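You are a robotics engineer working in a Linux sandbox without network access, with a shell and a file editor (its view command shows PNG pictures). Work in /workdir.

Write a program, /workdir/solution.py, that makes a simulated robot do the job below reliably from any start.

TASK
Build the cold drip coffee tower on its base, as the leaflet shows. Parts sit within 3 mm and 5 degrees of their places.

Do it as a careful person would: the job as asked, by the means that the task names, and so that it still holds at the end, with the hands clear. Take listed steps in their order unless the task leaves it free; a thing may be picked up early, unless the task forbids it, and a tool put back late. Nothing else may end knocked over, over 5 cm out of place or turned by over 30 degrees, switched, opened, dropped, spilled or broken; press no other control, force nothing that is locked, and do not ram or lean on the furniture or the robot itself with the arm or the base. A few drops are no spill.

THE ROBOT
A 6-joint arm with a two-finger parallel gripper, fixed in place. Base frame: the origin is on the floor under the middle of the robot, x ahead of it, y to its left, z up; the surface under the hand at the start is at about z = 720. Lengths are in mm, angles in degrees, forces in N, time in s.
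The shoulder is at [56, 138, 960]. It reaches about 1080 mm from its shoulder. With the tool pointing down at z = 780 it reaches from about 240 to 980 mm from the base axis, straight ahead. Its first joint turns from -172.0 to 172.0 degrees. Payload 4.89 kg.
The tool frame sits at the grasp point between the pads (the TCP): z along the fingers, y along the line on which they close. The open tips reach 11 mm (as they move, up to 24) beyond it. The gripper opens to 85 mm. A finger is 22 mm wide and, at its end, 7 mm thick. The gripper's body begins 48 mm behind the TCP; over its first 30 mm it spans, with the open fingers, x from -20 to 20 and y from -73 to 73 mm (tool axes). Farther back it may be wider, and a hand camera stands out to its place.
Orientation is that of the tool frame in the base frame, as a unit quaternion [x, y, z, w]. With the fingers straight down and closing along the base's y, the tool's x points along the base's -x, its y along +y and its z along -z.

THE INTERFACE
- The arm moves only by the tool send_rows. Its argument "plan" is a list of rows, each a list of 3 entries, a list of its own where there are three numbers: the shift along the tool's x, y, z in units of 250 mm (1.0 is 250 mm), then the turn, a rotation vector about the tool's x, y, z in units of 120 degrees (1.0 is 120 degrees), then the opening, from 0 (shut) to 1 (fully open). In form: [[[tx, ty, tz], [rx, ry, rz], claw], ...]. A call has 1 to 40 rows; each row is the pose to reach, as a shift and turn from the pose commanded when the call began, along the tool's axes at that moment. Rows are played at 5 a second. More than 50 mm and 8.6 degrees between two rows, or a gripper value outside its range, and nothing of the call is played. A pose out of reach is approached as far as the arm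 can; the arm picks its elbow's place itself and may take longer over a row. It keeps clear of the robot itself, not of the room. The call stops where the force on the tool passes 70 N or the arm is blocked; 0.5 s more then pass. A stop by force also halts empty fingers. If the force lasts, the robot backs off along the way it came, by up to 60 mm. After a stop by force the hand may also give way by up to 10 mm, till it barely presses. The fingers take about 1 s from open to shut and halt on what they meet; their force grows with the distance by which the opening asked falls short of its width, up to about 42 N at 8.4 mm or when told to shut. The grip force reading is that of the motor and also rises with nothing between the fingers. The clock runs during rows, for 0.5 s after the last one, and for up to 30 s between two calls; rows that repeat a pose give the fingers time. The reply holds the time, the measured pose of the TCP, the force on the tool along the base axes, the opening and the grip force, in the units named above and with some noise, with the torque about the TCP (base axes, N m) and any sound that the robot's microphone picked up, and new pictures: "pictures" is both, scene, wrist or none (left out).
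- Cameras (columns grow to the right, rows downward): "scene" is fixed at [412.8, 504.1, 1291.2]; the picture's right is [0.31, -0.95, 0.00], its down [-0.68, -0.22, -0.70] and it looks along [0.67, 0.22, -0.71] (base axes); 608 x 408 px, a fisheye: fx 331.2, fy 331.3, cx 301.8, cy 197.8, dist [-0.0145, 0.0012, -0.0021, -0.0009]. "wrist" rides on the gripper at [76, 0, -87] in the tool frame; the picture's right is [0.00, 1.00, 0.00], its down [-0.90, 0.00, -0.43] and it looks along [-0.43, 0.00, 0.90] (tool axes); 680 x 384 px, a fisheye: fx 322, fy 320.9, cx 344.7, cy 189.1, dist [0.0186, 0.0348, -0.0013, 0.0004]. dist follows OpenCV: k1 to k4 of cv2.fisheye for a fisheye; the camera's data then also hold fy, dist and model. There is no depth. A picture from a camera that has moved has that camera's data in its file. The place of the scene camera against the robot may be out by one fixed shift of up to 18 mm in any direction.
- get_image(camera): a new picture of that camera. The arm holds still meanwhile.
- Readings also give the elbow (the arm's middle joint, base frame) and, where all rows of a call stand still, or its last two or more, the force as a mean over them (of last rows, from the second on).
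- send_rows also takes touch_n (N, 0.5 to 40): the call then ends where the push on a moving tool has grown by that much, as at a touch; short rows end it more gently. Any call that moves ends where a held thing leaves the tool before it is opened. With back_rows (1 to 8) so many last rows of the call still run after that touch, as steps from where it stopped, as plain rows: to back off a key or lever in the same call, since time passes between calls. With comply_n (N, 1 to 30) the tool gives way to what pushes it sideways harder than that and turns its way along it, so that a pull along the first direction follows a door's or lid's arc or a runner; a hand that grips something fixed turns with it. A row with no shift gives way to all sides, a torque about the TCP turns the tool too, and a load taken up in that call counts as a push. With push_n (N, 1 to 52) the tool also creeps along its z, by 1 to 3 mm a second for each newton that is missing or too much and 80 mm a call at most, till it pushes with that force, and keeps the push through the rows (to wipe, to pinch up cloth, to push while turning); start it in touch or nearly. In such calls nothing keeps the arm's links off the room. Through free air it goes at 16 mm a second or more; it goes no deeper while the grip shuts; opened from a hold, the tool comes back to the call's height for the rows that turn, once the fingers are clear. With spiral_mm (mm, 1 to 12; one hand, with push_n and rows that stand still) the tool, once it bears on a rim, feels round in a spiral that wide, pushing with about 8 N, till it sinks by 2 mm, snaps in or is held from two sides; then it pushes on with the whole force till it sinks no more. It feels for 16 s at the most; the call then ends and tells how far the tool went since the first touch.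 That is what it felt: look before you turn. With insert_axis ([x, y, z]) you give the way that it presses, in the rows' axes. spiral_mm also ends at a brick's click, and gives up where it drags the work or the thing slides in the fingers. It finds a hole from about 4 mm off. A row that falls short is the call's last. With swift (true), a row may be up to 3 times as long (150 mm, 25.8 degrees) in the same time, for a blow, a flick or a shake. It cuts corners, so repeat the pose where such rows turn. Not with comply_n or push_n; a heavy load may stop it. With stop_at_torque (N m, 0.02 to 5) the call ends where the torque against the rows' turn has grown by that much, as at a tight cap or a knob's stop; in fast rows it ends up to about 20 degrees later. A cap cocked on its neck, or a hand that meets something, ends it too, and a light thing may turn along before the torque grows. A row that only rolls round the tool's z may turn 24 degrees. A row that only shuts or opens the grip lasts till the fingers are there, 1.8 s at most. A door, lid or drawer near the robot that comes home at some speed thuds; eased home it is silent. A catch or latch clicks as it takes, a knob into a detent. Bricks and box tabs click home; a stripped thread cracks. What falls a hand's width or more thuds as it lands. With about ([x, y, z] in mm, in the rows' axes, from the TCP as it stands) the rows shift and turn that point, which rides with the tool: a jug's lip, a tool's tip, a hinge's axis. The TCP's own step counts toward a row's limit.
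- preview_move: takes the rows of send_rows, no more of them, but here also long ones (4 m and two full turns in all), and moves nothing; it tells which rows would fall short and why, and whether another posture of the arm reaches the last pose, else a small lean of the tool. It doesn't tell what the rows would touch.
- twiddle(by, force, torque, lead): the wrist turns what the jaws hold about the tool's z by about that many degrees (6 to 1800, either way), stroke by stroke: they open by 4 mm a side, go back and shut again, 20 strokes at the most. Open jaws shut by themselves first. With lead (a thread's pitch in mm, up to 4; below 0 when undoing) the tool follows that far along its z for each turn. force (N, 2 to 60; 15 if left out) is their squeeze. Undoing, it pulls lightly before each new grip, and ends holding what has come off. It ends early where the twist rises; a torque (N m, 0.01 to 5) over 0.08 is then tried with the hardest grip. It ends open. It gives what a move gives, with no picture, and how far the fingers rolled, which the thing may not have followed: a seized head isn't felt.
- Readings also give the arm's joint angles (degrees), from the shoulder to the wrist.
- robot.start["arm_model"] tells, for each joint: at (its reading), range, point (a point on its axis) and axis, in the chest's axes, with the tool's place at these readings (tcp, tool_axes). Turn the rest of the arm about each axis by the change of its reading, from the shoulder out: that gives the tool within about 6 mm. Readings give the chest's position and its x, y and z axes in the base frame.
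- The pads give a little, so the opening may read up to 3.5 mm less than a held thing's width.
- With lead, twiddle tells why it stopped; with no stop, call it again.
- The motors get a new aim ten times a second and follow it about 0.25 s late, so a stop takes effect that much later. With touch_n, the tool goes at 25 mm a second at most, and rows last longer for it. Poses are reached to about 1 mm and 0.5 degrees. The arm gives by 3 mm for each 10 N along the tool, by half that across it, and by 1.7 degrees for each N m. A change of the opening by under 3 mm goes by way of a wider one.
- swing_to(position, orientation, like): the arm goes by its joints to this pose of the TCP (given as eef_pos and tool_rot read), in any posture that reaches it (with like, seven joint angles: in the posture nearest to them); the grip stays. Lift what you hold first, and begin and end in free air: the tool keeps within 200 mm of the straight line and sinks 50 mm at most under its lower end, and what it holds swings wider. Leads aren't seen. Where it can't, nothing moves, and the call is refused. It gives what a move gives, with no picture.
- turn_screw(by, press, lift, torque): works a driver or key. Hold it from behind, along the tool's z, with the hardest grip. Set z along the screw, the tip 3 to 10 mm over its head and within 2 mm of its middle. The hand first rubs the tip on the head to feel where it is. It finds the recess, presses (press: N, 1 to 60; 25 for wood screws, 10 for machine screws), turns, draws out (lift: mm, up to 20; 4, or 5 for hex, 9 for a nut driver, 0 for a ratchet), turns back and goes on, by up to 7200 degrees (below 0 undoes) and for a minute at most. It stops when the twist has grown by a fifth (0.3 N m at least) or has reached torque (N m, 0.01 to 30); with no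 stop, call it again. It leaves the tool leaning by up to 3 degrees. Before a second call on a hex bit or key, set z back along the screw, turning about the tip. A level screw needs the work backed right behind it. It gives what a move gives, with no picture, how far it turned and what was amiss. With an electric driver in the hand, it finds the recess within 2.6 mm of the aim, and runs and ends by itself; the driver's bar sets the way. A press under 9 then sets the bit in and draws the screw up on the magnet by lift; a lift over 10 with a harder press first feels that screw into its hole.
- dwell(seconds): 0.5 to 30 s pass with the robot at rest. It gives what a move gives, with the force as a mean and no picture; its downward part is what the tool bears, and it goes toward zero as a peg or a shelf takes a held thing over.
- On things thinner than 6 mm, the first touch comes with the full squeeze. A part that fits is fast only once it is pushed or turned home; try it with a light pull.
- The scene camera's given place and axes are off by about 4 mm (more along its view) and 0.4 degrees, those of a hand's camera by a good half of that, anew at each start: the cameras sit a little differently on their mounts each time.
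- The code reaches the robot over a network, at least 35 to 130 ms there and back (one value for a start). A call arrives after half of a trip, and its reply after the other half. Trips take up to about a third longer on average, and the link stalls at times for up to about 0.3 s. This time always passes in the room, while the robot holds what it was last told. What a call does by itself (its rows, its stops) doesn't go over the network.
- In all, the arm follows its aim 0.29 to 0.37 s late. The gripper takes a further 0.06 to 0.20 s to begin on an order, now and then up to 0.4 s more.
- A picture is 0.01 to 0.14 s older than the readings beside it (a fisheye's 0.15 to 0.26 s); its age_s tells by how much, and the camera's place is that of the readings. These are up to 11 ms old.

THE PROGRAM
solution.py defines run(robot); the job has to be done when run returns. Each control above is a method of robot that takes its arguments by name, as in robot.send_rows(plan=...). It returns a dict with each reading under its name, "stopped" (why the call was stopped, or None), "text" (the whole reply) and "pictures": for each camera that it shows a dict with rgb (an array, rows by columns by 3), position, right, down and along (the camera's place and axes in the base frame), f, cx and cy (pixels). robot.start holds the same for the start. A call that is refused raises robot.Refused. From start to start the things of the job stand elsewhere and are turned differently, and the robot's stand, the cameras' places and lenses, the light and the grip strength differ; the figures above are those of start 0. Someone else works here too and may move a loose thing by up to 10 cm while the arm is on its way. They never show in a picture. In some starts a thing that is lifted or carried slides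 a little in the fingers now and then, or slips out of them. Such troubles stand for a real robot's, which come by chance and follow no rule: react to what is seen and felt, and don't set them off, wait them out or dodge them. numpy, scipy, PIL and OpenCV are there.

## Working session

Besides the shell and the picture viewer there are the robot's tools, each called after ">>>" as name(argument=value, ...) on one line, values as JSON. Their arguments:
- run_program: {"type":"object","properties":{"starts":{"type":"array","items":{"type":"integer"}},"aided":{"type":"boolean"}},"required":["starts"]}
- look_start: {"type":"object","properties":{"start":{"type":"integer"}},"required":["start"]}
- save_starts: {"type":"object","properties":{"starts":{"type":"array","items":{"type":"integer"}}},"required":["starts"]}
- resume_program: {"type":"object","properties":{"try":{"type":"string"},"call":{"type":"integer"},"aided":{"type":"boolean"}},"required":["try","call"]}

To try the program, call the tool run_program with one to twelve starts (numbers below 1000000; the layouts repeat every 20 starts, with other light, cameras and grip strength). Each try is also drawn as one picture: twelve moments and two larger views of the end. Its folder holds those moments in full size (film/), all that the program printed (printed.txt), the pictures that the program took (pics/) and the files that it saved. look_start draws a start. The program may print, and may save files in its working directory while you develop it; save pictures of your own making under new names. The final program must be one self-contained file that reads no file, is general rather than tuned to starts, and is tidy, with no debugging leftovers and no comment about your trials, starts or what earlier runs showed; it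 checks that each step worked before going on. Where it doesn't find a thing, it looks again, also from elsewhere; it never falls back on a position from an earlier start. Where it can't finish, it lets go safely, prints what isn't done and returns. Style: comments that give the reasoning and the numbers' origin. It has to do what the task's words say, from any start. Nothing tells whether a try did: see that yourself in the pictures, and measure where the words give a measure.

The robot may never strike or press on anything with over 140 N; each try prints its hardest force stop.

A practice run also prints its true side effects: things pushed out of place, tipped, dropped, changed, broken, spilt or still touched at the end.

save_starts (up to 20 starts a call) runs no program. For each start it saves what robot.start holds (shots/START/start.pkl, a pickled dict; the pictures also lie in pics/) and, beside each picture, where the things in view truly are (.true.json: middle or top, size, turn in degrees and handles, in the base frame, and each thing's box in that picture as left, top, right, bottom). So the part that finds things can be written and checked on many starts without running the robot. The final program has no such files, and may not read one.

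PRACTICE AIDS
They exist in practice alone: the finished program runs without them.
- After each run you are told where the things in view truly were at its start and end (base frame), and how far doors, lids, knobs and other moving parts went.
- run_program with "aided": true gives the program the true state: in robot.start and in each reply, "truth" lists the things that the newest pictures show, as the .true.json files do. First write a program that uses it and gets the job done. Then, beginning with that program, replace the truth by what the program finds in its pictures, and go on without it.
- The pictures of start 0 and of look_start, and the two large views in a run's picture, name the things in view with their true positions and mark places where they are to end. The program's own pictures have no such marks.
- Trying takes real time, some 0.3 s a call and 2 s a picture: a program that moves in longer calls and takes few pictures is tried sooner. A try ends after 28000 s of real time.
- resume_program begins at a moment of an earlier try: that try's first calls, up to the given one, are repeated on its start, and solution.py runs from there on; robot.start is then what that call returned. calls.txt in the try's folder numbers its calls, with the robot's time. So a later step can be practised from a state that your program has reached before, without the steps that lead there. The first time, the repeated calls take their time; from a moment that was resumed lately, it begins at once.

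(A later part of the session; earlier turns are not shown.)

View /workdir/v/a.png

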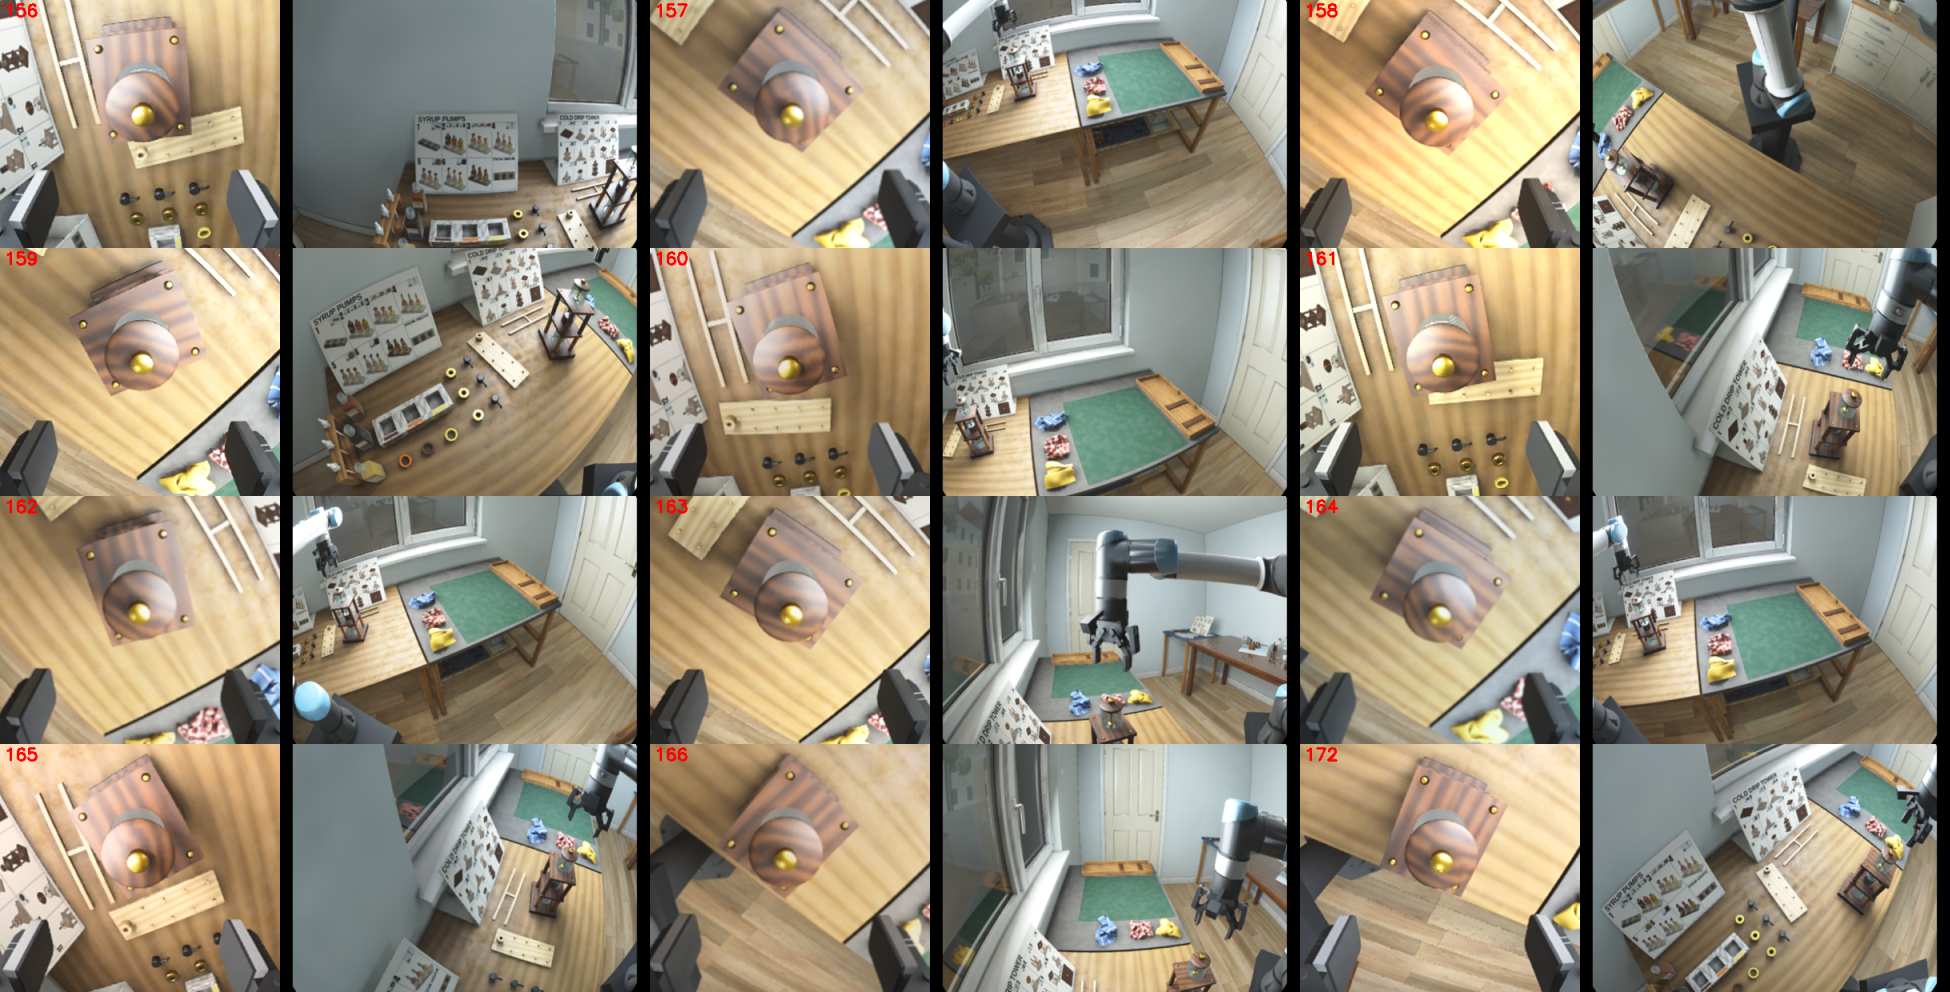

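>>> run_program(starts=[167,168,169,170,171,173,174,175,183,184,191,195])

```text
start 167: the program ran to its end; ended at 936 s after 569 calls; force stops 0; side effects: none; picture: runs/024_start167/film.png
truly, at the start (base frame, mm): tower base middle [536.0, 287.0, 737.0], turned -41.0 degrees; pale post middle [220.0, 356.0, 786.0], turned -35.0 degrees; pale post middle [292.0, 369.0, 786.0], turned -35.0 degrees; pale post middle [279.0, 441.0, 786.0], turned -35.0 degrees; pale post middle [351.0, 454.0, 786.0], turned -35.0 degrees; holed deck middle [533.0, 489.0, 737.0], turned -44.0 degrees; dark post middle [263.0, 326.0, 786.0], turned -35.0 degrees; dark post middle [249.0, 399.0, 786.0], turned -35.0 degrees; dark post middle [322.0, 412.0, 786.0], turned -35.0 degrees; dark post middle [309.0, 484.0, 786.0], turned -35.0 degrees; holed deck middle [645.0, 380.0, 737.0], turned -44.0 degrees; catch glass middle [701.0, 62.0, 753.0], turned -17.0 degrees; cork ring middle [741.0, 279.0, 727.0], turned -152.0 degrees; coffee chamber middle [463.0, 134.0, 758.0], turned -2.0 degrees; drip spreader middle [338.0, 197.0, 740.0], turned 132.0 degrees; water reservoir middle [634.0, 140.0, 757.0], turned 30.0 degrees
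truly, at the end (base frame, mm): tower base middle [536.0, 287.0, 737.0], turned -41.0 degrees; pale post middle [472.0, 290.0, 797.0], turned -30.0 degrees; pale post middle [525.0, 351.0, 797.0], turned -15.0 degrees; holed deck middle [536.0, 288.0, 834.0], turned 139.0 degrees; dark post middle [472.0, 290.0, 895.0], turned -60.0 degrees; dark post middle [547.0, 224.0, 895.0], turned -60.0 degrees; dark post middle [525.0, 351.0, 895.0], turned -45.0 degrees; dark post middle [601.0, 285.0, 895.0], turned -75.0 degrees; holed deck middle [537.0, 288.0, 944.0], turned 139.0 degrees; catch glass middle [538.0, 287.0, 767.0], turned -1.0 degrees; coffee chamber middle [535.0, 288.0, 863.0], turned 13.0 degrees; drip spreader middle [535.0, 288.0, 894.0], turned 133.0 degrees; water reservoir middle [537.0, 288.0, 974.0], turned 45.0 degrees; drip valve middle [536.0, 288.0, 966.0], turned 116.0 degrees; walnut lid middle [537.0, 288.0, 1019.0], turned -6.0 degrees; shelf rest middle [589.0, 434.0, 726.0], turned -44.0 degrees
The tower is built.

start 168: the program ran to its end; ended at 1111 s after 634 calls; force stops 0; side effects: none; picture: runs/024_start168/film.png
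truly, at the start (base frame, mm): tower base middle [420.0, 309.0, 737.0], turned -51.0 degrees; pale post middle [227.0, 390.0, 786.0], turned -29.0 degrees; pale post middle [298.0, 410.0, 786.0], turned -29.0 degrees; pale post middle [278.0, 481.0, 786.0], turned -29.0 degrees; pale post middle [349.0, 501.0, 786.0], turned -29.0 degrees; holed deck middle [511.0, 451.0, 737.0], turned -45.0 degrees; dark post middle [272.0, 365.0, 786.0], turned -29.0 degrees; dark post middle [252.0, 436.0, 786.0], turned -29.0 degrees; dark post middle [323.0, 455.0, 786.0], turned -29.0 degrees; dark post middle [303.0, 526.0, 786.0], turned -29.0 degrees; holed deck middle [621.0, 341.0, 737.0], turned -45.0 degrees; catch glass middle [530.0, 215.0, 753.0], turned 77.0 degrees; cork ring middle [651.0, 168.0, 727.0], turned -98.0 degrees; coffee chamber middle [319.0, 146.0, 758.0], turned 116.0 degrees; drip spreader middle [253.0, 263.0, 740.0], turned 147.0 degrees; water reservoir middle [490.0, 102.0, 757.0], turned -120.0 degrees
truly, at the end (base frame, mm): tower base middle [420.0, 309.0, 737.0], turned -51.0 degrees; pale post middle [420.0, 245.0, 797.0], turned -30.0 degrees; pale post middle [357.0, 323.0, 797.0], turned -15.0 degrees; pale post middle [420.0, 374.0, 797.0], turned -15.0 degrees; pale post middle [482.0, 295.0, 797.0], turned -30.0 degrees; holed deck middle [420.0, 309.0, 834.0], turned 129.0 degrees; dark post middle [420.0, 374.0, 895.0], turned -48.0 degrees; dark post middle [420.0, 244.0, 895.0], turned -60.0 degrees; dark post middle [482.0, 296.0, 895.0], turned -64.0 degrees; dark post middle [357.0, 322.0, 895.0], turned -45.0 degrees; holed deck middle [420.0, 309.0, 944.0], turned -51.0 degrees; catch glass middle [421.0, 309.0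, 767.0], turned 84.0 degrees; cork ring middle [421.0, 309.0, 801.0], turned -69.0 degrees; coffee chamber middle [420.0, 309.0, 863.0], turned -74.0 degrees; drip spreader middle [420.0, 308.0, 894.0], turned 147.0 degrees; water reservoir middle [420.0, 309.0, 974.0], turned -90.0 degrees
catch glass: it slipped out of the fingers; trying again
dark post: it slipped out of the fingers; trying again
deck: the fingers met something; trying again
valve: it slipped out of the fingers; trying again
Stopped: the valve is nowhere to be seen. Not fitted: valve, lid.

start 169: the program ran to its end; ended at 923 s after 532 calls; force stops 0; side effects: none; picture: runs/024_start169/film.png
truly, at the start (base frame, mm): tower base middle [577.0, 294.0, 737.0], turned 43.0 degrees; pale post middle [339.0, 460.0, 786.0], turned -42.0 degrees; pale post middle [412.0, 464.0, 786.0], turned -42.0 degrees; pale post middle [408.0, 537.0, 786.0], turned -42.0 degrees; pale post middle [482.0, 541.0, 786.0], turned -42.0 degrees; holed deck middle [617.0, 486.0, 737.0], turned -45.0 degrees; dark post middle [377.0, 425.0, 786.0], turned -42.0 degrees; dark post middle [373.0, 499.0, 786.0], turned -42.0 degrees; dark post middle [447.0, 502.0, 786.0], turned -42.0 degrees; dark post middle [443.0, 576.0, 786.0], turned -42.0 degrees; holed deck middle [727.0, 376.0, 737.0], turned -45.0 degrees; catch glass middle [595.0, 47.0, 753.0], turned -17.0 degrees; cork ring middle [710.0, 113.0, 727.0], turned -25.0 degrees; coffee chamber middle [411.0, 212.0, 758.0], turned 87.0 degrees; drip spreader middle [423.0, 362.0, 740.0], turned 170.0 degrees; water reservoir middle [683.0, 218.0, 757.0], turned 53.0 degrees
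truly, at the end (base frame, mm): tower base middle [577.0, 294.0, 737.0], turned 43.0 degrees; pale post middle [513.0, 289.0, 797.0], turned -30.0 degrees; pale post middle [567.0, 231.0, 797.0], turned -29.0 degrees; pale post middle [586.0, 358.0, 797.0], turned -30.0 degrees; holed deck middle [577.0, 294.0, 834.0], turned -137.0 degrees; dark post middle [641.0, 299.0, 895.0], turned -60.0 degrees; dark post middle [567.0, 231.0, 895.0], turned -75.0 degrees; dark post middle [586.0, 358.0, 895.0], turned -60.0 degrees; dark post middle [512.0, 290.0, 895.0], turned -75.0 degrees; holed deck middle [577.0, 294.0, 944.0], turned 43.0 degrees; catch glass middle [577.0, 295.0, 767.0], turned 13.0 degrees; coffee chamber middle [578.0, 294.0, 863.0], turned 87.0 degrees; drip spreader middle [578.0, 293.0, 894.0], turned -175.0 degrees; water reservoir middle [578.0, 294.0, 974.0], turned -22.0 degrees; drip valve middle [577.0, 295.0, 966.0], turned 112.0 degrees; walnut lid middle [578.0, 295.0, 1019.0], turned 149.0 degrees
The tower is built.

start 170: the program ran to its end; ended at 979 s after 566 calls; force stops 0; side effects: none; picture: runs/024_start170/film.png
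truly, at the start (base frame, mm): tower base middle [464.0, 304.0, 737.0], turned -45.0 degrees; pale post middle [247.0, 475.0, 786.0], turned -45.0 degrees; pale post middle [320.0, 475.0, 786.0], turned -45.0 degrees; pale post middle [320.0, 548.0, 786.0], turned -45.0 degrees; pale post middle [394.0, 548.0, 786.0], turned -45.0 degrees; holed deck middle [590.0, 422.0, 737.0], turned -45.0 degrees; dark post middle [283.0, 438.0, 786.0], turned -45.0 degrees; dark post middle [283.0, 511.0, 786.0], turned -45.0 degrees; dark post middle [357.0, 511.0, 786.0], turned -45.0 degrees; dark post middle [357.0, 585.0, 786.0], turned -45.0 degrees; holed deck middle [700.0, 312.0, 737.0], turned -45.0 degrees; catch glass middle [600.0, 251.0, 753.0], turned 95.0 degrees; cork ring middle [584.0, 41.0, 727.0], turned 36.0 degrees; coffee chamber middle [282.0, 294.0, 758.0], turned 23.0 degrees; drip spreader middle [395.0, 457.0, 740.0], turned -147.0 degrees; water reservoir middle [448.0, 103.0, 757.0], turned 123.0 degrees
truly, at the end (base frame, mm): tower base middle [464.0, 304.0, 737.0], turned -45.0 degrees; pale post middle [457.0, 368.0, 797.0], turned -105.0 degrees; pale post middle [400.0, 310.0, 797.0], turned -105.0 degrees; holed deck middle [464.0, 303.0, 834.0], turned -45.0 degrees; dark post middle [471.0, 240.0, 895.0], turned -76.0 degrees; dark post middle [400.0, 310.0, 896.0], turned -76.0 degrees; dark post middle [527.0, 297.0, 895.0], turned -75.0 degrees; dark post middle [457.0, 368.0, 896.0], turned -60.0 degrees; holed deck middle [463.0, 304.0, 944.0], turned -45.0 degrees; catch glass middle [464.0, 304.0, 767.0], turned 95.0 degrees; coffee chamber middle [465.0, 304.0, 863.0], turned 9.0 degrees; drip spreader middle [465.0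, 304.0, 894.0], turned 153.0 degrees; water reservoir middle [462.0, 304.0, 974.0], turned 139.0 degrees; drip valve middle [461.0, 304.0, 967.0], turned 101.0 degrees; walnut lid middle [462.0, 304.0, 1020.0], turned -121.0 degrees
The tower is built.

start 171: the program ran to its end; ended at 977 s after 567 calls; force stops 0; side effects: none; picture: runs/024_start171/film.png
truly, at the start (base frame, mm): tower base middle [627.0, 356.0, 737.0], turned -40.0 degrees; pale post middle [377.0, 550.0, 786.0], turned -58.0 degrees; pale post middle [449.0, 533.0, 786.0], turned -58.0 degrees; pale post middle [466.0, 605.0, 786.0], turned -58.0 degrees; pale post middle [537.0, 588.0, 786.0], turned -58.0 degrees; holed deck middle [675.0, 543.0, 737.0], turned -41.0 degrees; dark post middle [405.0, 506.0, 786.0], turned -58.0 degrees; dark post middle [421.0, 578.0, 786.0], turned -58.0 degrees; dark post middle [493.0, 561.0, 786.0], turned -58.0 degrees; dark post middle [510.0, 632.0, 786.0], turned -58.0 degrees; holed deck middle [793.0, 441.0, 737.0], turned -41.0 degrees; catch glass middle [694.0, 118.0, 753.0], turned -165.0 degrees; cork ring middle [477.0, 279.0, 727.0], turned -39.0 degrees; coffee chamber middle [376.0, 387.0, 758.0], turned -72.0 degrees; drip spreader middle [490.0, 411.0, 740.0], turned -28.0 degrees; water reservoir middle [540.0, 137.0, 757.0], turned 163.0 degrees
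truly, at the end (base frame, mm): tower base middle [627.0, 356.0, 737.0], turned -40.0 degrees; pale post middle [614.0, 419.0, 797.0], turned -105.0 degrees; pale post middle [563.0, 357.0, 797.0], turned -105.0 degrees; holed deck middle [627.0, 355.0, 834.0], turned -41.0 degrees; dark post middle [638.0, 292.0, 895.0], turned -90.0 degrees; dark post middle [562.0, 357.0, 895.0], turned -75.0 degrees; dark post middle [691.0, 353.0, 895.0], turned -90.0 degrees; dark post middle [614.0, 419.0, 895.0], turned -75.0 degrees; holed deck middle [626.0, 356.0, 944.0], turned -41.0 degrees; catch glass middle [627.0, 355.0, 767.0], turned -150.0 degrees; coffee chamber middle [626.0, 355.0, 863.0], turned -86.0 degrees; drip spreader middle [626.0, 355.0, 894.0], turned -43.0 degrees; water reservoir middle [626.0, 357.0, 974.0], turned 177.0 degrees; drip valve middle [625.0, 357.0, 966.0], turned 93.0 degrees; walnut lid middle [625.0, 356.0, 1019.0], turned 152.0 degrees; shelf rest middle [734.0, 492.0, 726.0], turned -41.0 degrees
The tower is built.

start 173: the program ran to its end; ended at 391 s after 236 calls; force stops 0; side effects: none; picture: runs/024_start173/film.png
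truly, at the start (base frame, mm): tower base middle [489.0, 274.0, 737.0], turned -47.0 degrees; pale post middle [185.0, 371.0, 786.0], turned -60.0 degrees; pale post middle [256.0, 352.0, 786.0], turned -60.0 degrees; pale post middle [275.0, 423.0, 786.0], turned -60.0 degrees; pale post middle [346.0, 404.0, 786.0], turned -60.0 degrees; holed deck middle [546.0, 416.0, 737.0], turned -45.0 degrees; dark post middle [211.0, 326.0, 786.0], turned -60.0 degrees; dark post middle [230.0, 397.0, 786.0], turned -60.0 degrees; dark post middle [301.0, 378.0, 786.0], turned -60.0 degrees; dark post middle [320.0, 449.0, 786.0], turned -60.0 degrees; holed deck middle [656.0, 305.0, 737.0], turned -45.0 degrees; catch glass middle [483.0, 76.0, 753.0], turned 164.0 degrees; cork ring middle [558.0, 29.0, 727.0], turned -136.0 degrees; coffee chamber middle [375.0, 220.0, 758.0], turned 126.0 degrees; drip spreader middle [424.0, 137.0, 740.0], turned 14.0 degrees; water reservoir middle [733.0, 208.0, 757.0], turned -158.0 degrees
truly, at the end (base frame, mm): tower base middle [489.0, 274.0, 737.0], turned -47.0 degrees; pale post middle [185.0, 371.0, 786.0], turned -60.0 degrees; pale post middle [256.0, 352.0, 786.0], turned -60.0 degrees; pale post middle [275.0, 423.0, 786.0], turned -60.0 degrees; pale post middle [346.0, 404.0, 786.0], turned -60.0 degrees; holed deck middle [546.0, 416.0, 737.0], turned -45.0 degrees; dark post middle [211.0, 326.0, 786.0], turned -60.0 degrees; dark post middle [230.0, 397.0, 786.0], turned -60.0 degrees; dark post middle [301.0, 378.0, 786.0], turned -60.0 degrees; dark post middle [320.0, 449.0, 786.0], turned -60.0 degrees; holed deck middle [656.0, 305.0, 737.0], turned -45.0 degrees; catch glass middle [489.0, 274.0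, 767.0], turned -166.0 degrees; cork ring middle [561.0, 27.0, 727.0], turned -139.0 degrees; coffee chamber middle [375.0, 220.0, 758.0], turned 126.0 degrees; drip spreader middle [424.0, 137.0, 740.0], turned 14.0 degrees; water reservoir middle [733.0, 208.0, 757.0], turned -158.0 degrees
cork ring: it does not go in; trying again
Stopped: there is no room to set the cork ring down. Not fitted: cork ring, pale post, pale post, pale post, pale post, lower deck, coffee chamber, drip spreader, dark post, dark post, dark post, dark post, upper deck, reservoir, valve, lid.

start 174: the program ran to its end; ended at 1132 s after 646 calls; force stops 0; side effects: none; picture: runs/024_start174/film.png
truly, at the start (base frame, mm): tower base middle [685.0, 314.0, 737.0], turned 9.0 degrees; pale post middle [478.0, 492.0, 786.0], turned -42.0 degrees; pale post middle [552.0, 496.0, 786.0], turned -42.0 degrees; pale post middle [548.0, 570.0, 786.0], turned -42.0 degrees; pale post middle [621.0, 574.0, 786.0], turned -42.0 degrees; holed deck middle [723.0, 522.0, 737.0], turned -45.0 degrees; dark post middle [517.0, 457.0, 786.0], turned -42.0 degrees; dark post middle [513.0, 531.0, 786.0], turned -42.0 degrees; dark post middle [586.0, 535.0, 786.0], turned -42.0 degrees; dark post middle [582.0, 608.0, 786.0], turned -42.0 degrees; holed deck middle [833.0, 412.0, 737.0], turned -45.0 degrees; catch glass middle [896.0, 256.0, 753.0], turned 170.0 degrees; cork ring middle [628.0, 50.0, 727.0], turned -60.0 degrees; coffee chamber middle [406.0, 407.0, 758.0], turned -57.0 degrees; drip spreader middle [482.0, 351.0, 740.0], turned -166.0 degrees; water reservoir middle [793.0, 208.0, 757.0], turned 115.0 degrees
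truly, at the end (base frame, mm): tower base middle [685.0, 314.0, 737.0], turned 9.0 degrees; pale post middle [740.0, 282.0, 797.0], turned -30.0 degrees; pale post middle [629.0, 346.0, 797.0], turned -86.0 degrees; pale post middle [642.0, 267.0, 797.0], turned -30.0 degrees; holed deck middle [685.0, 315.0, 834.0], turned -171.0 degrees; dark post middle [642.0, 266.0, 895.0], turned -60.0 degrees; dark post middle [740.0, 283.0, 895.0], turned -62.0 degrees; dark post middle [728.0, 362.0, 895.0], turned -62.0 degrees; dark post middle [629.0, 347.0, 895.0], turned -60.0 degrees; holed deck middle [684.0, 315.0, 944.0], turned -170.0 degrees; catch glass middle [685.0, 314.0, 767.0], turned 170.0 degrees; coffee chamber middle [685.0, 316.0, 863.0], turned -71.0 degrees; water reservoir middle [685.0, 316.0, 974.0], turned 133.0 degrees; walnut lid middle [685.0, 316.0, 1019.0], turned -120.0 degrees; shelf rest middle [778.0, 467.0, 726.0], turned -45.0 degrees
pale post: it slipped out of the fingers; trying again
dark post: it slipped out of the fingers; trying again
The tower is built.

start 175: the program ran to its end; ended at 989 s after 537 calls; force stops 0; side effects: none; picture: runs/024_start175/film.png
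truly, at the start (base frame, mm): tower base middle [764.0, 273.0, 737.0], turned 147.0 degrees; pale post middle [514.0, 453.0, 786.0], turned -47.0 degrees; pale post middle [587.0, 451.0, 786.0], turned -47.0 degrees; pale post middle [590.0, 524.0, 786.0], turned -47.0 degrees; pale post middle [663.0, 522.0, 786.0], turned -47.0 degrees; holed deck middle [793.0, 451.0, 737.0], turned -45.0 degrees; dark post middle [549.0, 415.0, 786.0], turned -47.0 degrees; dark post middle [552.0, 489.0, 786.0], turned -47.0 degrees; dark post middle [625.0, 486.0, 786.0], turned -47.0 degrees; dark post middle [628.0, 560.0, 786.0], turned -47.0 degrees; holed deck middle [904.0, 341.0, 737.0], turned -45.0 degrees; catch glass middle [566.0, 254.0, 753.0], turned -154.0 degrees; cork ring middle [803.0, 46.0, 727.0], turned -173.0 degrees; coffee chamber middle [462.0, 314.0, 758.0], turned -69.0 degrees; drip spreader middle [658.0, 396.0, 740.0], turned -89.0 degrees; water reservoir middle [673.0, 112.0, 757.0], turned -147.0 degrees
truly, at the end (base frame, mm): tower base middle [764.0, 273.0, 737.0], turned 147.0 degrees; pale post middle [744.0, 333.0, 797.0], turned -30.0 degrees; pale post middle [700.0, 266.0, 797.0], turned -30.0 degrees; holed deck middle [764.0, 272.0, 944.0], turned -33.0 degrees; dark post middle [700.0, 266.0, 895.0], turned -60.0 degrees; dark post middle [828.0, 278.0, 895.0], turned -60.0 degrees; dark post middle [744.0, 334.0, 895.0], turned -60.0 degrees; holed deck middle [764.0, 273.0, 834.0], turned -33.0 degrees; catch glass middle [765.0, 274.0, 767.0], turned -154.0 degrees; coffee chamber middle [765.0, 274.0, 863.0], turned -84.0 degrees; drip spreader middle [765.0, 273.0, 894.0], turned -104.0 degrees; water reservoir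 middle [764.0, 272.0, 974.0], turned -132.0 degrees; drip valve middle [763.0, 272.0, 966.0], turned 72.0 degrees; walnut lid middle [763.0, 271.0, 1019.0], turned -124.0 degrees; shelf rest middle [849.0, 396.0, 726.0], turned -45.0 degrees; tower leaflet middle [963.0, 510.0, 853.0], turned -45.0 degrees
The tower is built.

start 183: the program ran to its end; ended at 1590 s after 886 calls; force stops 0; side effects: none; picture: runs/024_start183/film.png
truly, at the start (base frame, mm): tower base middle [645.0, 252.0, 737.0], turned -38.0 degrees; pale post middle [436.0, 331.0, 786.0], turned -45.0 degrees; pale post middle [509.0, 331.0, 786.0], turned -45.0 degrees; pale post middle [509.0, 404.0, 786.0], turned -45.0 degrees; pale post middle [583.0, 404.0, 786.0], turned -45.0 degrees; holed deck middle [723.0, 380.0, 737.0], turned -45.0 degrees; dark post middle [472.0, 294.0, 786.0], turned -45.0 degrees; dark post middle [472.0, 368.0, 786.0], turned -45.0 degrees; dark post middle [546.0, 368.0, 786.0], turned -45.0 degrees; dark post middle [546.0, 441.0, 786.0], turned -45.0 degrees; holed deck middle [833.0, 270.0, 737.0], turned -45.0 degrees; catch glass middle [711.0, -74.0, 753.0], turned -163.0 degrees; cork ring middle [791.0, 166.0, 727.0], turned 136.0 degrees; coffee chamber middle [549.0, 135.0, 758.0], turned 122.0 degrees; drip spreader middle [426.0, 409.0, 740.0], turned 133.0 degrees; water reservoir middle [687.0, 102.0, 757.0], turned 137.0 degrees
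truly, at the end (base frame, mm): tower base middle [645.0, 252.0, 737.0], turned -38.0 degrees; pale post middle [659.0, 189.0, 797.0], turned -45.0 degrees; pale post middle [630.0, 315.0, 797.0], turned -30.0 degrees; pale post middle [581.0, 251.0, 797.0], turned -30.0 degrees; pale post middle [708.0, 252.0, 797.0], turned -30.0 degrees; holed deck middle [644.0, 252.0, 834.0], turned 142.0 degrees; dark post middle [630.0, 315.0, 896.0], turned -45.0 degrees; dark post middle [659.0, 189.0, 895.0], turned -78.0 degrees; dark post middle [709.0, 253.0, 896.0], turned -60.0 degrees; dark post middle [580.0, 251.0, 895.0], turned -60.0 degrees; holed deck middle [644.0, 252.0, 944.0], turned -38.0 degrees; catch glass middle [646.0, 252.0, 767.0], turned -131.0 degrees; coffee chamber middle [645.0, 252.0, 863.0], turned 137.0 degrees; drip spreader middle [646.0, 253.0, 894.0], turned 148.0 degrees; water reservoir middle [644.0, 252.0, 974.0], turned 167.0 degrees; drip valve middle [643.0, 252.0, 967.0], turned 156.0 degrees
lid: it slipped out of the fingers; trying again
lid: the fingers met something; trying again
lid: the fingers met something; trying again
lid: the fingers met something; trying again
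lid: the fingers met something; trying again
lid: the fingers met something; trying again
lid: the fingers met something; trying again
lid: the fingers met something; trying again
lid: the fingers met something; trying again
lid: the fingers met something; trying again
lid: the fingers met something; trying again
lid: the fingers met something; trying again
lid: the fingers met something; trying again
Stopped: the lid could not be fitted. Not fitted: lid.

start 184: the program ran to its end; ended at 848 s after 496 calls; force stops 0; side effects: none; picture: runs/024_start184/film.png
truly, at the start (base frame, mm): tower base middle [558.0, 256.0, 737.0], turned -36.0 degrees; pale post middle [283.0, 430.0, 786.0], turned -42.0 degrees; pale post middle [356.0, 434.0, 786.0], turned -42.0 degrees; pale post middle [352.0, 508.0, 786.0], turned -42.0 degrees; pale post middle [425.0, 512.0, 786.0], turned -42.0 degrees; holed deck middle [571.0, 458.0, 737.0], turned -46.0 degrees; dark post middle [321.0, 395.0, 786.0], turned -42.0 degrees; dark post middle [317.0, 469.0, 786.0], turned -42.0 degrees; dark post middle [391.0, 473.0, 786.0], turned -42.0 degrees; dark post middle [387.0, 546.0, 786.0], turned -42.0 degrees; holed deck middle [679.0, 346.0, 737.0], turned -46.0 degrees; catch glass middle [421.0, 315.0, 753.0], turned -74.0 degrees; cork ring middle [663.0, 173.0, 727.0], turned -47.0 degrees; coffee chamber middle [587.0, 92.0, 758.0], turned -169.0 degrees; drip spreader middle [449.0, 420.0, 740.0], turned -42.0 degrees; water reservoir middle [772.0, 206.0, 757.0], turned 82.0 degrees
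truly, at the end (base frame, mm): tower base middle [559.0, 256.0, 737.0], turned -36.0 degrees; pale post middle [575.0, 194.0, 797.0], turned -45.0 degrees; pale post middle [494.0, 253.0, 797.0], turned -30.0 degrees; holed deck middle [559.0, 256.0, 834.0], turned 144.0 degrees; dark post middle [574.0, 193.0, 895.0], turned -75.0 degrees; dark post middle [494.0, 252.0, 895.0], turned -75.0 degrees; dark post middle [623.0, 258.0, 895.0], turned -75.0 degrees; dark post middle [542.0, 318.0, 895.0], turned -75.0 degrees; holed deck middle [559.0, 255.0, 944.0], turned 144.0 degrees; catch glass middle [560.0, 256.0, 767.0], turned -89.0 degrees; cork ring middle [560.0, 256.0, 801.0], turned -32.0 degrees; coffee chamber middle [560.0, 256.0, 863.0], turned -154.0 degrees; drip spreader middle [559.0, 256.0, 894.0], turned -42.0 degrees; water reservoir middle [558.0, 254.0, 974.0], turned 97.0 degrees; drip valve middle [558.0, 255.0, 966.0], turned 94.0 degrees; walnut lid middle [558.0, 255.0, 1019.0], turned 161.0 degrees
The tower is built.

start 191: the program ran to its end; ended at 1141 s after 617 calls; force stops 0; side effects: none; picture: runs/024_start191/film.png
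truly, at the start (base frame, mm): tower base middle [627.0, 356.0, 737.0], turned -40.0 degrees; pale post middle [377.0, 550.0, 786.0], turned -58.0 degrees; pale post middle [449.0, 533.0, 786.0], turned -58.0 degrees; pale post middle [466.0, 605.0, 786.0], turned -58.0 degrees; pale post middle [537.0, 588.0, 786.0], turned -58.0 degrees; holed deck middle [675.0, 543.0, 737.0], turned -41.0 degrees; dark post middle [405.0, 506.0, 786.0], turned -58.0 degrees; dark post middle [421.0, 578.0, 786.0], turned -58.0 degrees; dark post middle [493.0, 561.0, 786.0], turned -58.0 degrees; dark post middle [510.0, 632.0, 786.0], turned -58.0 degrees; holed deck middle [793.0, 441.0, 737.0], turned -41.0 degrees; catch glass middle [694.0, 118.0, 753.0], turned -165.0 degrees; cork ring middle [477.0, 279.0, 727.0], turned -39.0 degrees; coffee chamber middle [376.0, 387.0, 758.0], turned -72.0 degrees; drip spreader middle [490.0, 411.0, 740.0], turned -28.0 degrees; water reservoir middle [540.0, 137.0, 757.0], turned 163.0 degrees
truly, at the end (base frame, mm): tower base middle [627.0, 356.0, 737.0], turned -40.0 degrees; pale post middle [639.0, 293.0, 797.0], turned -121.0 degrees; pale post middle [563.0, 357.0, 797.0], turned -105.0 degrees; pale post middle [690.0, 353.0, 797.0], turned -120.0 degrees; holed deck middle [627.0, 355.0, 834.0], turned -40.0 degrees; dark post middle [638.0, 292.0, 895.0], turned -87.0 degrees; dark post middle [562.0, 357.0, 895.0], turned -75.0 degrees; dark post middle [690.0, 353.0, 895.0], turned -89.0 degrees; dark post middle [614.0, 419.0, 895.0], turned -70.0 degrees; holed deck middle [626.0, 355.0, 944.0], turned -41.0 degrees; catch glass middle [627.0, 356.0, 767.0], turned -154.0 degrees; coffee chamber middle [627.0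, 356.0, 863.0], turned -87.0 degrees; drip spreader middle [626.0, 355.0, 894.0], turned -53.0 degrees; water reservoir middle [627.0, 354.0, 974.0], turned 178.0 degrees; drip valve middle [626.0, 354.0, 966.0], turned 95.0 degrees; walnut lid middle [627.0, 354.0, 1019.0], turned 151.0 degrees
catch glass: it slipped out of the fingers; trying again
dark post: it slipped out of the fingers; trying again
The tower is built.

start 195: the program ran to its end; ended at 1005 s after 575 calls; force stops 0; side effects: none; picture: runs/024_start195/film.png
truly, at the start (base frame, mm): tower base middle [764.0, 273.0, 737.0], turned 147.0 degrees; pale post middle [514.0, 453.0, 786.0], turned -47.0 degrees; pale post middle [587.0, 451.0, 786.0], turned -47.0 degrees; pale post middle [590.0, 524.0, 786.0], turned -47.0 degrees; pale post middle [663.0, 522.0, 786.0], turned -47.0 degrees; holed deck middle [793.0, 451.0, 737.0], turned -45.0 degrees; dark post middle [549.0, 415.0, 786.0], turned -47.0 degrees; dark post middle [552.0, 489.0, 786.0], turned -47.0 degrees; dark post middle [625.0, 486.0, 786.0], turned -47.0 degrees; dark post middle [628.0, 560.0, 786.0], turned -47.0 degrees; holed deck middle [904.0, 341.0, 737.0], turned -45.0 degrees; catch glass middle [566.0, 254.0, 753.0], turned -154.0 degrees; cork ring middle [803.0, 46.0, 727.0], turned -173.0 degrees; coffee chamber middle [462.0, 314.0, 758.0], turned -69.0 degrees; drip spreader middle [658.0, 396.0, 740.0], turned -89.0 degrees; water reservoir middle [673.0, 112.0, 757.0], turned -147.0 degrees
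truly, at the end (base frame, mm): tower base middle [764.0, 273.0, 737.0], turned 147.0 degrees; pale post middle [744.0, 334.0, 797.0], turned -30.0 degrees; pale post middle [700.0, 267.0, 797.0], turned -30.0 degrees; holed deck middle [765.0, 273.0, 944.0], turned -33.0 degrees; dark post middle [700.0, 266.0, 895.0], turned -60.0 degrees; dark post middle [828.0, 279.0, 895.0], turned -61.0 degrees; dark post middle [744.0, 334.0, 895.0], turned -60.0 degrees; holed deck middle [764.0, 274.0, 834.0], turned -33.0 degrees; catch glass middle [766.0, 273.0, 767.0], turned -154.0 degrees; cork ring middle [765.0, 273.0, 801.0], turned -157.0 degrees; coffee chamber middle [764.0, 273.0, 863.0], turned -85.0 degrees; drip spreader middle [764.0, 272.0, 894.0], turned -104.0 degrees; water reservoir middle [766.0, 273.0, 974.0], turned -132.0 degrees; drip valve middle [765.0, 272.0, 966.0], turned 72.0 degrees; walnut lid middle [765.0, 272.0, 1019.0], turned -124.0 degrees; shelf rest middle [849.0, 396.0, 726.0], turned -45.0 degrees
The tower is built.
```

```bash
cd /workdir && cat t55.py replay.py; cut -c1-150 runs/024_start173/calls.txt | sed -n 60,130p
```

```text
from dv import *
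d=sys.argv[1]; ims=[]
for n in sys.argv[2:]:
    ims.append(label(np.array(Image.open(f'{d}/pics/{int(n):03d}_wrist.png').convert('RGB')),n))
sheet(ims,2)
# replay the pictures of an unaided try through the dev build: python3 replay.py 021_start112 LASTCALL [srcdir]
import sys,os,glob,json,re,pickle,numpy as np
from PIL import Image
name,last=sys.argv[1],int(sys.argv[2]); srcdir=sys.argv[3] if len(sys.argv)>3 else 'src'; d=os.path.abspath('runs/'+name)
G={'__name__':'sol'}; exec(compile(''.join(open(f).read() for f in sorted(glob.glob(srcdir+'/[a-z]_*.py'))),'sol','exec'),G); globals().update({k:v for k,v in G.items() if k not in ('print','__name__')})
st=pickle.load(open(f'shots/{int(name.split("start")[1])%20}/start.pkl','rb'))
def pic(n):
    j=json.load(open(f'{d}/pics/{n:03d}_wrist.json')); j['rgb']=np.array(Image.open(f'{d}/pics/{n:03d}_wrist.png').convert('RGB')); return j
ns=sorted(int(re.search(r'(\d+)_wrist',f)[1]) for f in glob.glob(d+'/pics/*_wrist.png')); ns=[n for n in ns[1:] if n+1 not in ns]
given=inverse(reading_pose(st))@picture_pose(st['pictures']['wrist'])
st['pictures']['wrist']=pic(0); t=picture_pose(pic(0))@inverse(given); st['eef_pos'],st['tool_rot']=t[:3,3],Rotation.from_matrix(t[:3,:3]).as_quat()
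class R:
    Refused=KeyError
    def __init__(s): s.start=st; s.p=reading_pose(st); s.w=85
    def preview_move(s,plan): return dict(text='every row is in reach')
    def send_rows(s,plan,pictures=None,touch_n=None):
        t,r,c=plan[-1]; b=G['STATE'].get('b'); out={}
        s.p=b.arm.aim@pose(np.array(t)*250,spin(np.array(r)*120))
        s.w=c*85 if c>0 else s.gw
        return dict(stopped=None,text='',t=0,grip_force=0,contact_force=0,eef_pos=s.p[:3,3],tool_rot=Rotation.from_matrix(s.p[:3,:3]).as_quat(),width=s.w)
robot=R(); B=G['Builder']; init=B.__init__
def i2(s,r): init(s,r); G['STATE']['b']=G['STATE']['builder']=s; G['STATE']['seen']=[]
B.__init__=i2
def picture(arm):
    n=ns.pop(0)
    if n>last: raise SystemExit
    p=pic(n); t=picture_pose(p)@inverse(given); G['STATE']['calls']=n
    off=np.linalg.norm(t[:3,3]-arm.aim[:3,3])
    if off>3: G['note']('OFF',off)
    return dict(arm.reply,eef_pos=t[:3,3],tool_rot=Rotation.from_matrix(t[:3,:3]).as_quat(),pictures={'wrist':p})
G['Arm'].picture=picture
feel=G['Arm'].feel
def f2(arm,goal,*a):
    if not G['STATE'].get('felt'): G['STATE']['felt']=1; feel(arm,shifted(goal,15*UP)); return True
    return feel(arm,goal,*a)
G['Arm'].feel=f2
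ap=B.approach
def a2(s,part,seat): o=ap(s,part,seat); robot.gw=o.width-1.5; return o
B.approach=a2
def ins(s,goal,seat,tries):
    ok=np.linalg.norm(picture_pose(pic(ns[0]))[:2,3]-(goal@given)[:2,3])<12
    G['note']('INSERT seat',seat.pose[:3,3],'tool',goal[:3,3],ok); s.go(shifted(goal,0 if ok else (seat.entry+5)*UP)); return ok
FAIL=eval(os.environ.get('FAIL','[]'))
B.insert=ins
os.makedirs('rep/'+name,exist_ok=True); os.chdir('rep/'+name); os.system('rm -f *')
G['run'](robot)
60 135.9 s send_rows
61 136.9 s send_rows
62 137.1 s preview_move
63 143.0 s send_rows
64 145.2 s send_rows
65 146.2 s send_rows
66 146.8 s preview_move
67 149.7 s send_rows
68 150.7 s send_rows
69 152.6 s send_rows
70 153.6 s send_rows
71 154.8 s send_rows
72 157.6 s send_rows
73 159.3 s send_rows
74 161.5 s send_rows
75 161.9 s preview_move
76 163.9 s send_rows
77 165.0 s send_rows
78 166.0 s send_rows
79 166.4 s preview_move
80 167.9 s send_rows
81 168.9 s send_rows
82 170.2 s send_rows
83 172.8 s send_rows
84 174.4 s send_rows
85 176.4 s send_rows
86 177.9 s send_rows
87 178.9 s send_rows
88 179.1 s preview_move
89 183.8 s send_rows
90 184.8 s send_rows
91 185.2 s preview_move
92 191.2 s send_rows
93 192.1 s send_rows
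94 194.2 s send_rows
95 195.1 s send_rows
96 196.1 s send_rows
97 197.2 s send_rows
98 199.0 s send_rows
99 201.2 s send_rows
100 203.4 s send_rows
101 203.8 s preview_move
102 206.0 s send_rows
103 206.9 s send_rows
104 207.3 s preview_move
105 208.8 s send_rows
106 209.8 s send_rows
107 210.8 s send_rows
108 212.2 s send_rows
109 214.1 s send_rows
110 215.1 s send_rows
111 216.0 s send_rows
112 218.0 s send_rows
113 218.9 s send_rows
114 219.9 s send_rows
115 221.9 s send_rows
116 222.8 s send_rows
117 224.2 s send_rows
118 224.6 s preview_move
119 225.9 s send_rows
120 226.9 s send_rows
121 227.2 s preview_move
122 229.0 s send_rows
123 230.0 s send_rows
124 230.9 s send_rows
125 232.0 s send_rows
126 232.3 s preview_move
127 233.7 s send_rows
128 234.7 s send_rows
129 236.2 s send_rows
130 238.2 s send_rows
```

```bash
cd /workdir && sed -n 333,590p src/e_task.py | grep -v '# DEV$'
```

```text
    def candidates(self, chart, shape, ways=None, apart_from=()):
        """Places in the chart's window that look like the shape resting in one of these ways,
        by default its usual one. Gives (agreement, pose), best first."""
        found, views = [], chart.views
        for rest in ways or rests(shape, self.table)[:1]:
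            yaws = turns(shape, rest)
            if standing(rest, 10) or shape is VALVE:
                spread = (2, 2, 0, 0, 2 * (shape is VALVE), 3 * (len(yaws) > 1))
                for place in chart.matches(shape, rest, yaws, 8):
                    place = refine(views, shape, place, spread, footing(shape, place), None, apart_from)
                    found.append((agreement(views, shape, place, apart_from), place))
                continue
            # What has fallen over looks much the same turned round, so each sector of turns has its
            # say. Any straight edge passes for one of its sides: edges seen at first don't count.
            for sector in np.array_split(yaws, 6):
                for place in chart.matches(shape, rest, sector, 3):
                    place = fit_fallen(views, shape, place, apart_from)
                    score = agreement(views, shape, place, apart_from)
                    if score > FAINT:
                        score -= max(agreement(self.first_views, shape, place), 0)
                        if shape in POSTS:  # a pin in plain sight is marked 0.7
                            score += 0.3 * (chart.marked(shape, place) - 0.7)
                            score -= 0.15 * self.floats(shape, place, apart_from)
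                        found.append((score, place))
        return sorted(found, key=lambda entry: -entry[0])

    def floats(self, shape, place, apart_from):
        """Whether a fallen post is sunk in the table, or has a half that rests on nothing known.
        A steep one may be held by its foot alone."""
        halves = np.split(apply(place, np.outer(np.linspace(0, 100, 26), UP)), 2)[:2 - standing(place, 40)]
        gaps = [min(half[:, 2].min() - self.table, *(t.distance(half).min() for t in self.things(*apart_from)))
                for half in halves]
        return max(gaps) > shape.girth() + 2.5 or apply(place, shape.hull())[:, 2].min() < self.table - 2

    def taken(self, shape, place, apart_from=()):
        """Whether another known thing stands at this place. A part that fell over may have
        pushed a light one aside, so a fifth of it may reach into that one's old place; the tower
        gives no way, though."""
        if standing(place, 10):
            core, others = place[:3, 3] + np.outer(np.arange(3, 40, 6), UP), self.things(self.rails, *apart_from)
            others = [t for t in others if not (t is self.rack and shape in POSTS)]  # its pins go into them
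            return any(t.distance(core).min() < 1 for t in others)
        axis = np.outer(np.arange(3, shape.height(), 3), UP)
        core, flesh = apply(place, axis), -shape.distance(axis)
        # A pump head may be mistaken for the valve, but for nothing else.
        others = [t for t in self.things(*apart_from) if t.shape is not PUMP or shape is VALVE]
        return (any((t.distance(core) < 1).mean() > 0.2 * (shape is not VALVE) for t in others)
                or any((t.distance(core) < flesh - 8).any() for t in self.built))

    def take_stock(self):
        """Find everything, with more views from elsewhere as long as something is missing."""
        for turned in (0, -12, 12):
            with suppress(Setback):
                views = self.survey(turned)
                self.first_views = self.first_views or views[:]
                self.focus(views)
                if self.find_kit(views) and self.calibrate(views) and self.find_kit(views):
                    break
        else:
            raise Stuck('the base, the decks and the rack were not all found')
        views += self.sort_posts()
        # The valve may hide behind the posts; it lies too low to be in the way, so it can wait.
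        if self.find_loose(views) - {VALVE}:
            views += self.survey(turned + 8)
            self.find_loose(views)
        for score, place in self.candidates(Chart(views, around(self.rack, 260), 1.5, 50), PUMP):
            if score > LIKELY and not self.taken(PUMP, place):
                self.fixtures.append(Thing(PUMP, place))
        self.measure(self.base, self.look_down(self.base, 125, (90, -90)))

    def focus(self, views):
        """The views only fall on each other if the camera's height on its mount is right to about
        4 mm. Take the height at which a deck shows best."""
        def sharpness(error):
            self.camera.correct(error)
            return max((score for score, _ in self.candidates(Chart(views, WORKTOP, 2, 130), DECK)), default=0)

        for view in views:
            view.screen([])
        self.camera.correct(max(np.outer((0, -4, 4, -8, 8, -12, 12), (0, 0, 1, 0, 0, 0)), key=sharpness))

    def find_kit(self, views):
        """Enter the base, the decks and the posts, with what holds them and the leaflets behind."""
        for view in views:
            view.screen([])
        chart = Chart(views, WORKTOP, 2, 130)
        found = [entry for shape, count in ((BASE, 1), (FULL_RACK, 1), (DECK, 2))
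                 for entry in self.candidates(chart, shape)[:count]]
        if len(found) < 4 or min(score for score, _ in found) < LIKELY:
            return False
        base, rack, *decks = (place for _, place in found)
        # The decks lie in a row on two rails, and the leaflet leans back 28 degrees behind them.
        middle = (decks[0][:3, 3] + decks[1][:3, 3]) / 2
        row = pose((*middle[:2], self.table), decks[0][:3, :3])
        if row[:3, 1] @ (middle - self.arm.shoulder) < 0:
            row = row @ pose(rotation=turn('z', 180))
        foot = row @ pose((0, 68, 0))
        sheets = foot @ pose(rotation=turn('x', -28))
        change = search(views, LEAFLETS, sheets, {0: (-90, 90, 4), 1: (-30, 30, 2.5), 5: (-8, 8, 1)}, foot)
        self.base, self.rack, self.rails = Thing(BASE, base), Thing(RACK, rack), Thing(RAILS, row)
        self.socket = Thing(SOCKET, rack @ pose((*RACK_SOCKET, 0)))
        self.fixtures = [self.socket, self.rack, self.rails, Thing(LEAFLETS, nudged(sheets, change, foot))]
        self.loose = [Thing(DECK, place) for place in decks]
        self.loose += [Thing(DARK_POST, rack @ pose((*slot, RACK_TOP))) for slot in RACK_SLOTS]
        self.built = [self.base]
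        for view in views:
            view.screen(self.things())
        return True

    def find_loose(self, views):
        """Enter the small parts, the clearest first; gives the shapes that were not found."""
        self.loose = [t for t in self.loose if t.shape not in LOOSE]
        chart, missing = Chart(views, WORKTOP, 2, 90), set(LOOSE)
        found = [(score, shape, place) for shape in LOOSE for score, place in self.candidates(chart, shape)]
        for score, shape, place in sorted(found, key=lambda entry: -entry[0]):
            if shape in missing and score > LIKELY and not self.taken(shape, place):
                self.loose.append(Thing(shape, place))
                missing.remove(shape)
        return missing

    def calibrate(self, views):
        """The camera's mount is a few mm out, the fits less than one. Views of a deck from three
        sides and two heights show by how much, once the fingers have felt how high it lies.
        False if the views can't be brought to agree."""
        decks = [t for t in self.loose if t.shape is DECK]
        deck = min(decks, key=lambda t: np.linalg.norm(t.pose[:3, 3] - self.arm.shoulder))
        close = [self.look_down(deck, height, [yaw])[0]
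                 for yaw, height in ((-120, 150), (-120, 70), (0, 70), (0, 150), (120, 150), (120, 70))]
        tips = [deck.pose @ pose((0, 0, DECK.height() + tip_reach(85)), down(yaw)) for yaw in (90, -90)]
        tool = self.best_of(tips, 85, [deck])[1]
        self.travel(shifted(tool, 35 * UP))
        felt = self.arm.feel(shifted(tool, -15 * UP))
        error = self.arm.tool[2, 3] - tool[2, 3]
        self.rise(50)
        if not felt:
            return False
        if abs(error) > 1.5:  # a touch tells the height to about 1 mm
            self.table += error
            for thing in self.things():
                thing.pose = shifted(thing.pose, error * UP)
        calibrate(self.camera, views + close, decks)
        return all(agreement([view], DECK, deck.pose, [deck]) > FAINT for view in close)

    def sort_posts(self):
        """Tell the four pale posts from the dark ones by their shoulders, which are 12 mm lower."""
        views = self.look_down(self.rack, 175, (100, 0, -100))
        self.measure(self.rack, views)
        self.socket.pose = self.rack.pose @ pose((*RACK_SOCKET, 0))
        posts = [t for t in self.loose if t.shape in POSTS]
        for post, slot in zip(posts, RACK_SLOTS):
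            post.pose = self.rack.pose @ pose((*slot, RACK_TOP))
        paleness = [agreement(views, PALE_POST, t.pose, [t]) - agreement(views, DARK_POST, t.pose, [t]) for t in posts]
        for k in np.argsort(paleness)[4:]:
            posts[k].shape = PALE_POST
        return views

    def measure(self, thing, views, least=SURE):
        """Fit a thing closely; False, and no change, if the pictures don't show it there."""
        pinned = thing in self.built and any(t.shape is DECK for t in self.built[self.built.index(thing):])
        leans = thing.shape in PEGGED and standing(thing.pose) and not pinned  # a deck holds its posts upright
        tips, spins = leans or not standing(thing.pose), len(turns(thing.shape, thing.pose)) > 1
        grid = {k: (-4, 4, 1) for k in (0, 1)} | {k: (-8, 8, 2) for k in (3, 4) if leans}
        small, large = (1, 1, 0, 0.2 * leans, 0.2 * tips, spins), (1.5, 1.5, 0, 3 * leans, 3 * tips, 2 * spins)
        if thing.shape in POSTS and not standing(thing.pose, 10):  # what it rests on is only a guess
            small = large = (2, 2, 3, 2 * leans, 3, 2)
        score, fit = follow(views, thing, thing.pose, footing(thing.shape, thing.pose), small, large, grid)
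        if score >= SURE:
            thing.pose = fit
        return score >= least

    def spot(self, part, views, reach, ways):
        """Find a part within reach of its last place, resting in one of these ways."""
        for score, place in self.candidates(Chart(views, around(part, reach), 1, 90), part.shape, ways, [part]):
            if not self.taken(part.shape, place, [part]):
                if score > SURE - 0.04:
                    part.pose = place
                    return True
                break
        return False

    def racked(self):
        """The rack and all that stands on it."""
        parts = [t for t in self.loose if t.shape in PEGGED and standing(t.pose)]
        return [self.rack, self.socket] + [t for t in parts if self.rack.distance(t.pose[None, :3, 3])[0] < 3]

    def relocate(self, thing):
        """Find the tower or the rack that a thing belongs to again, in case it was moved."""
        group = self.built if thing in self.built else self.racked()
        board = [t for t in group if t.shape in (BASE, DECK, RACK)][-1]
        views = self.look_down(board, 220, (70, -70))
        chart = Chart(views, around(board, 125), 1.5, 130)
        score, place = max(self.candidates(chart, board.shape, [centred(board.shape, board.pose)], group),
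                           key=lambda entry: entry[0], default=(0, None))
        if score < SURE:
            raise Setback(f'the {board.shape.name} is not seen')
        move = place @ inverse(board.pose)
        for member in group:
            member.pose = move @ member.pose
        for view in views:
            view.screen(self.things())
        return views

    def guesses(self, part):
        """Places where a lost part may be: round its last one, and then wherever the worktop
        shows something like it that was not there at first."""
        shape, known = part.shape, [t for t in self.things() if t.shape not in (RACK, LEAFLETS)]
        for turned in (None, 0, -12, 12):
            if turned is None:
                chart = Chart(self.look_down(part, 260, ALL_ROUND), around(part, 200), 1.5, 90)
            else:
                chart = Chart(self.survey(turned), WORKTOP, 2.5, 90)
                for view, earlier in zip(chart.views, self.first_views):
                    view.keep_news(earlier, known, self.table)
            found = self.candidates(chart, shape, rests(shape, self.table))
            least = LIKELY if turned is None else FAINT
            found = [Thing(shape, place) for score, place in found if score > least and not self.taken(shape, place)]
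            for _ in range(3):
                if found:
                    yield found[0].pose
                    found = [t for t in found if np.linalg.norm(t.middle() - found[0].middle()) > 30]

    def seek(self, part):
        """Find a lost part: on the rack if it came from there, else by a close look at each guess."""
        ways, last = rests(part.shape, self.table), part.middle()
        part.pose = self.origin
        if part in self.racked() and self.measure(part, self.relocate(part)):
            return
        part.pose = shifted(ways[0], last * (1, 1, 0))
        self.loose.remove(part)
        try:
            for part.pose in self.guesses(part):
                with suppress(Setback):
                    views = self.look_down(part, 170, ALL_ROUND)
                    if self.spot(part, views, 40, ways):
                        break
            else:
                raise Stuck(f'the {part.shape.name} is nowhere to be seen')
        finally:
            self.loose.append(part)
        # It may have pushed its neighbours, or someone has moved them.
        for other in self.loose[:-1] + [t for t in self.fixtures if t.shape is PUMP]:
            if other.distance(part.hull()).min() < 90 and not self.measure(other, views):
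                self.find_again(other, views)

    # ---- taking
```

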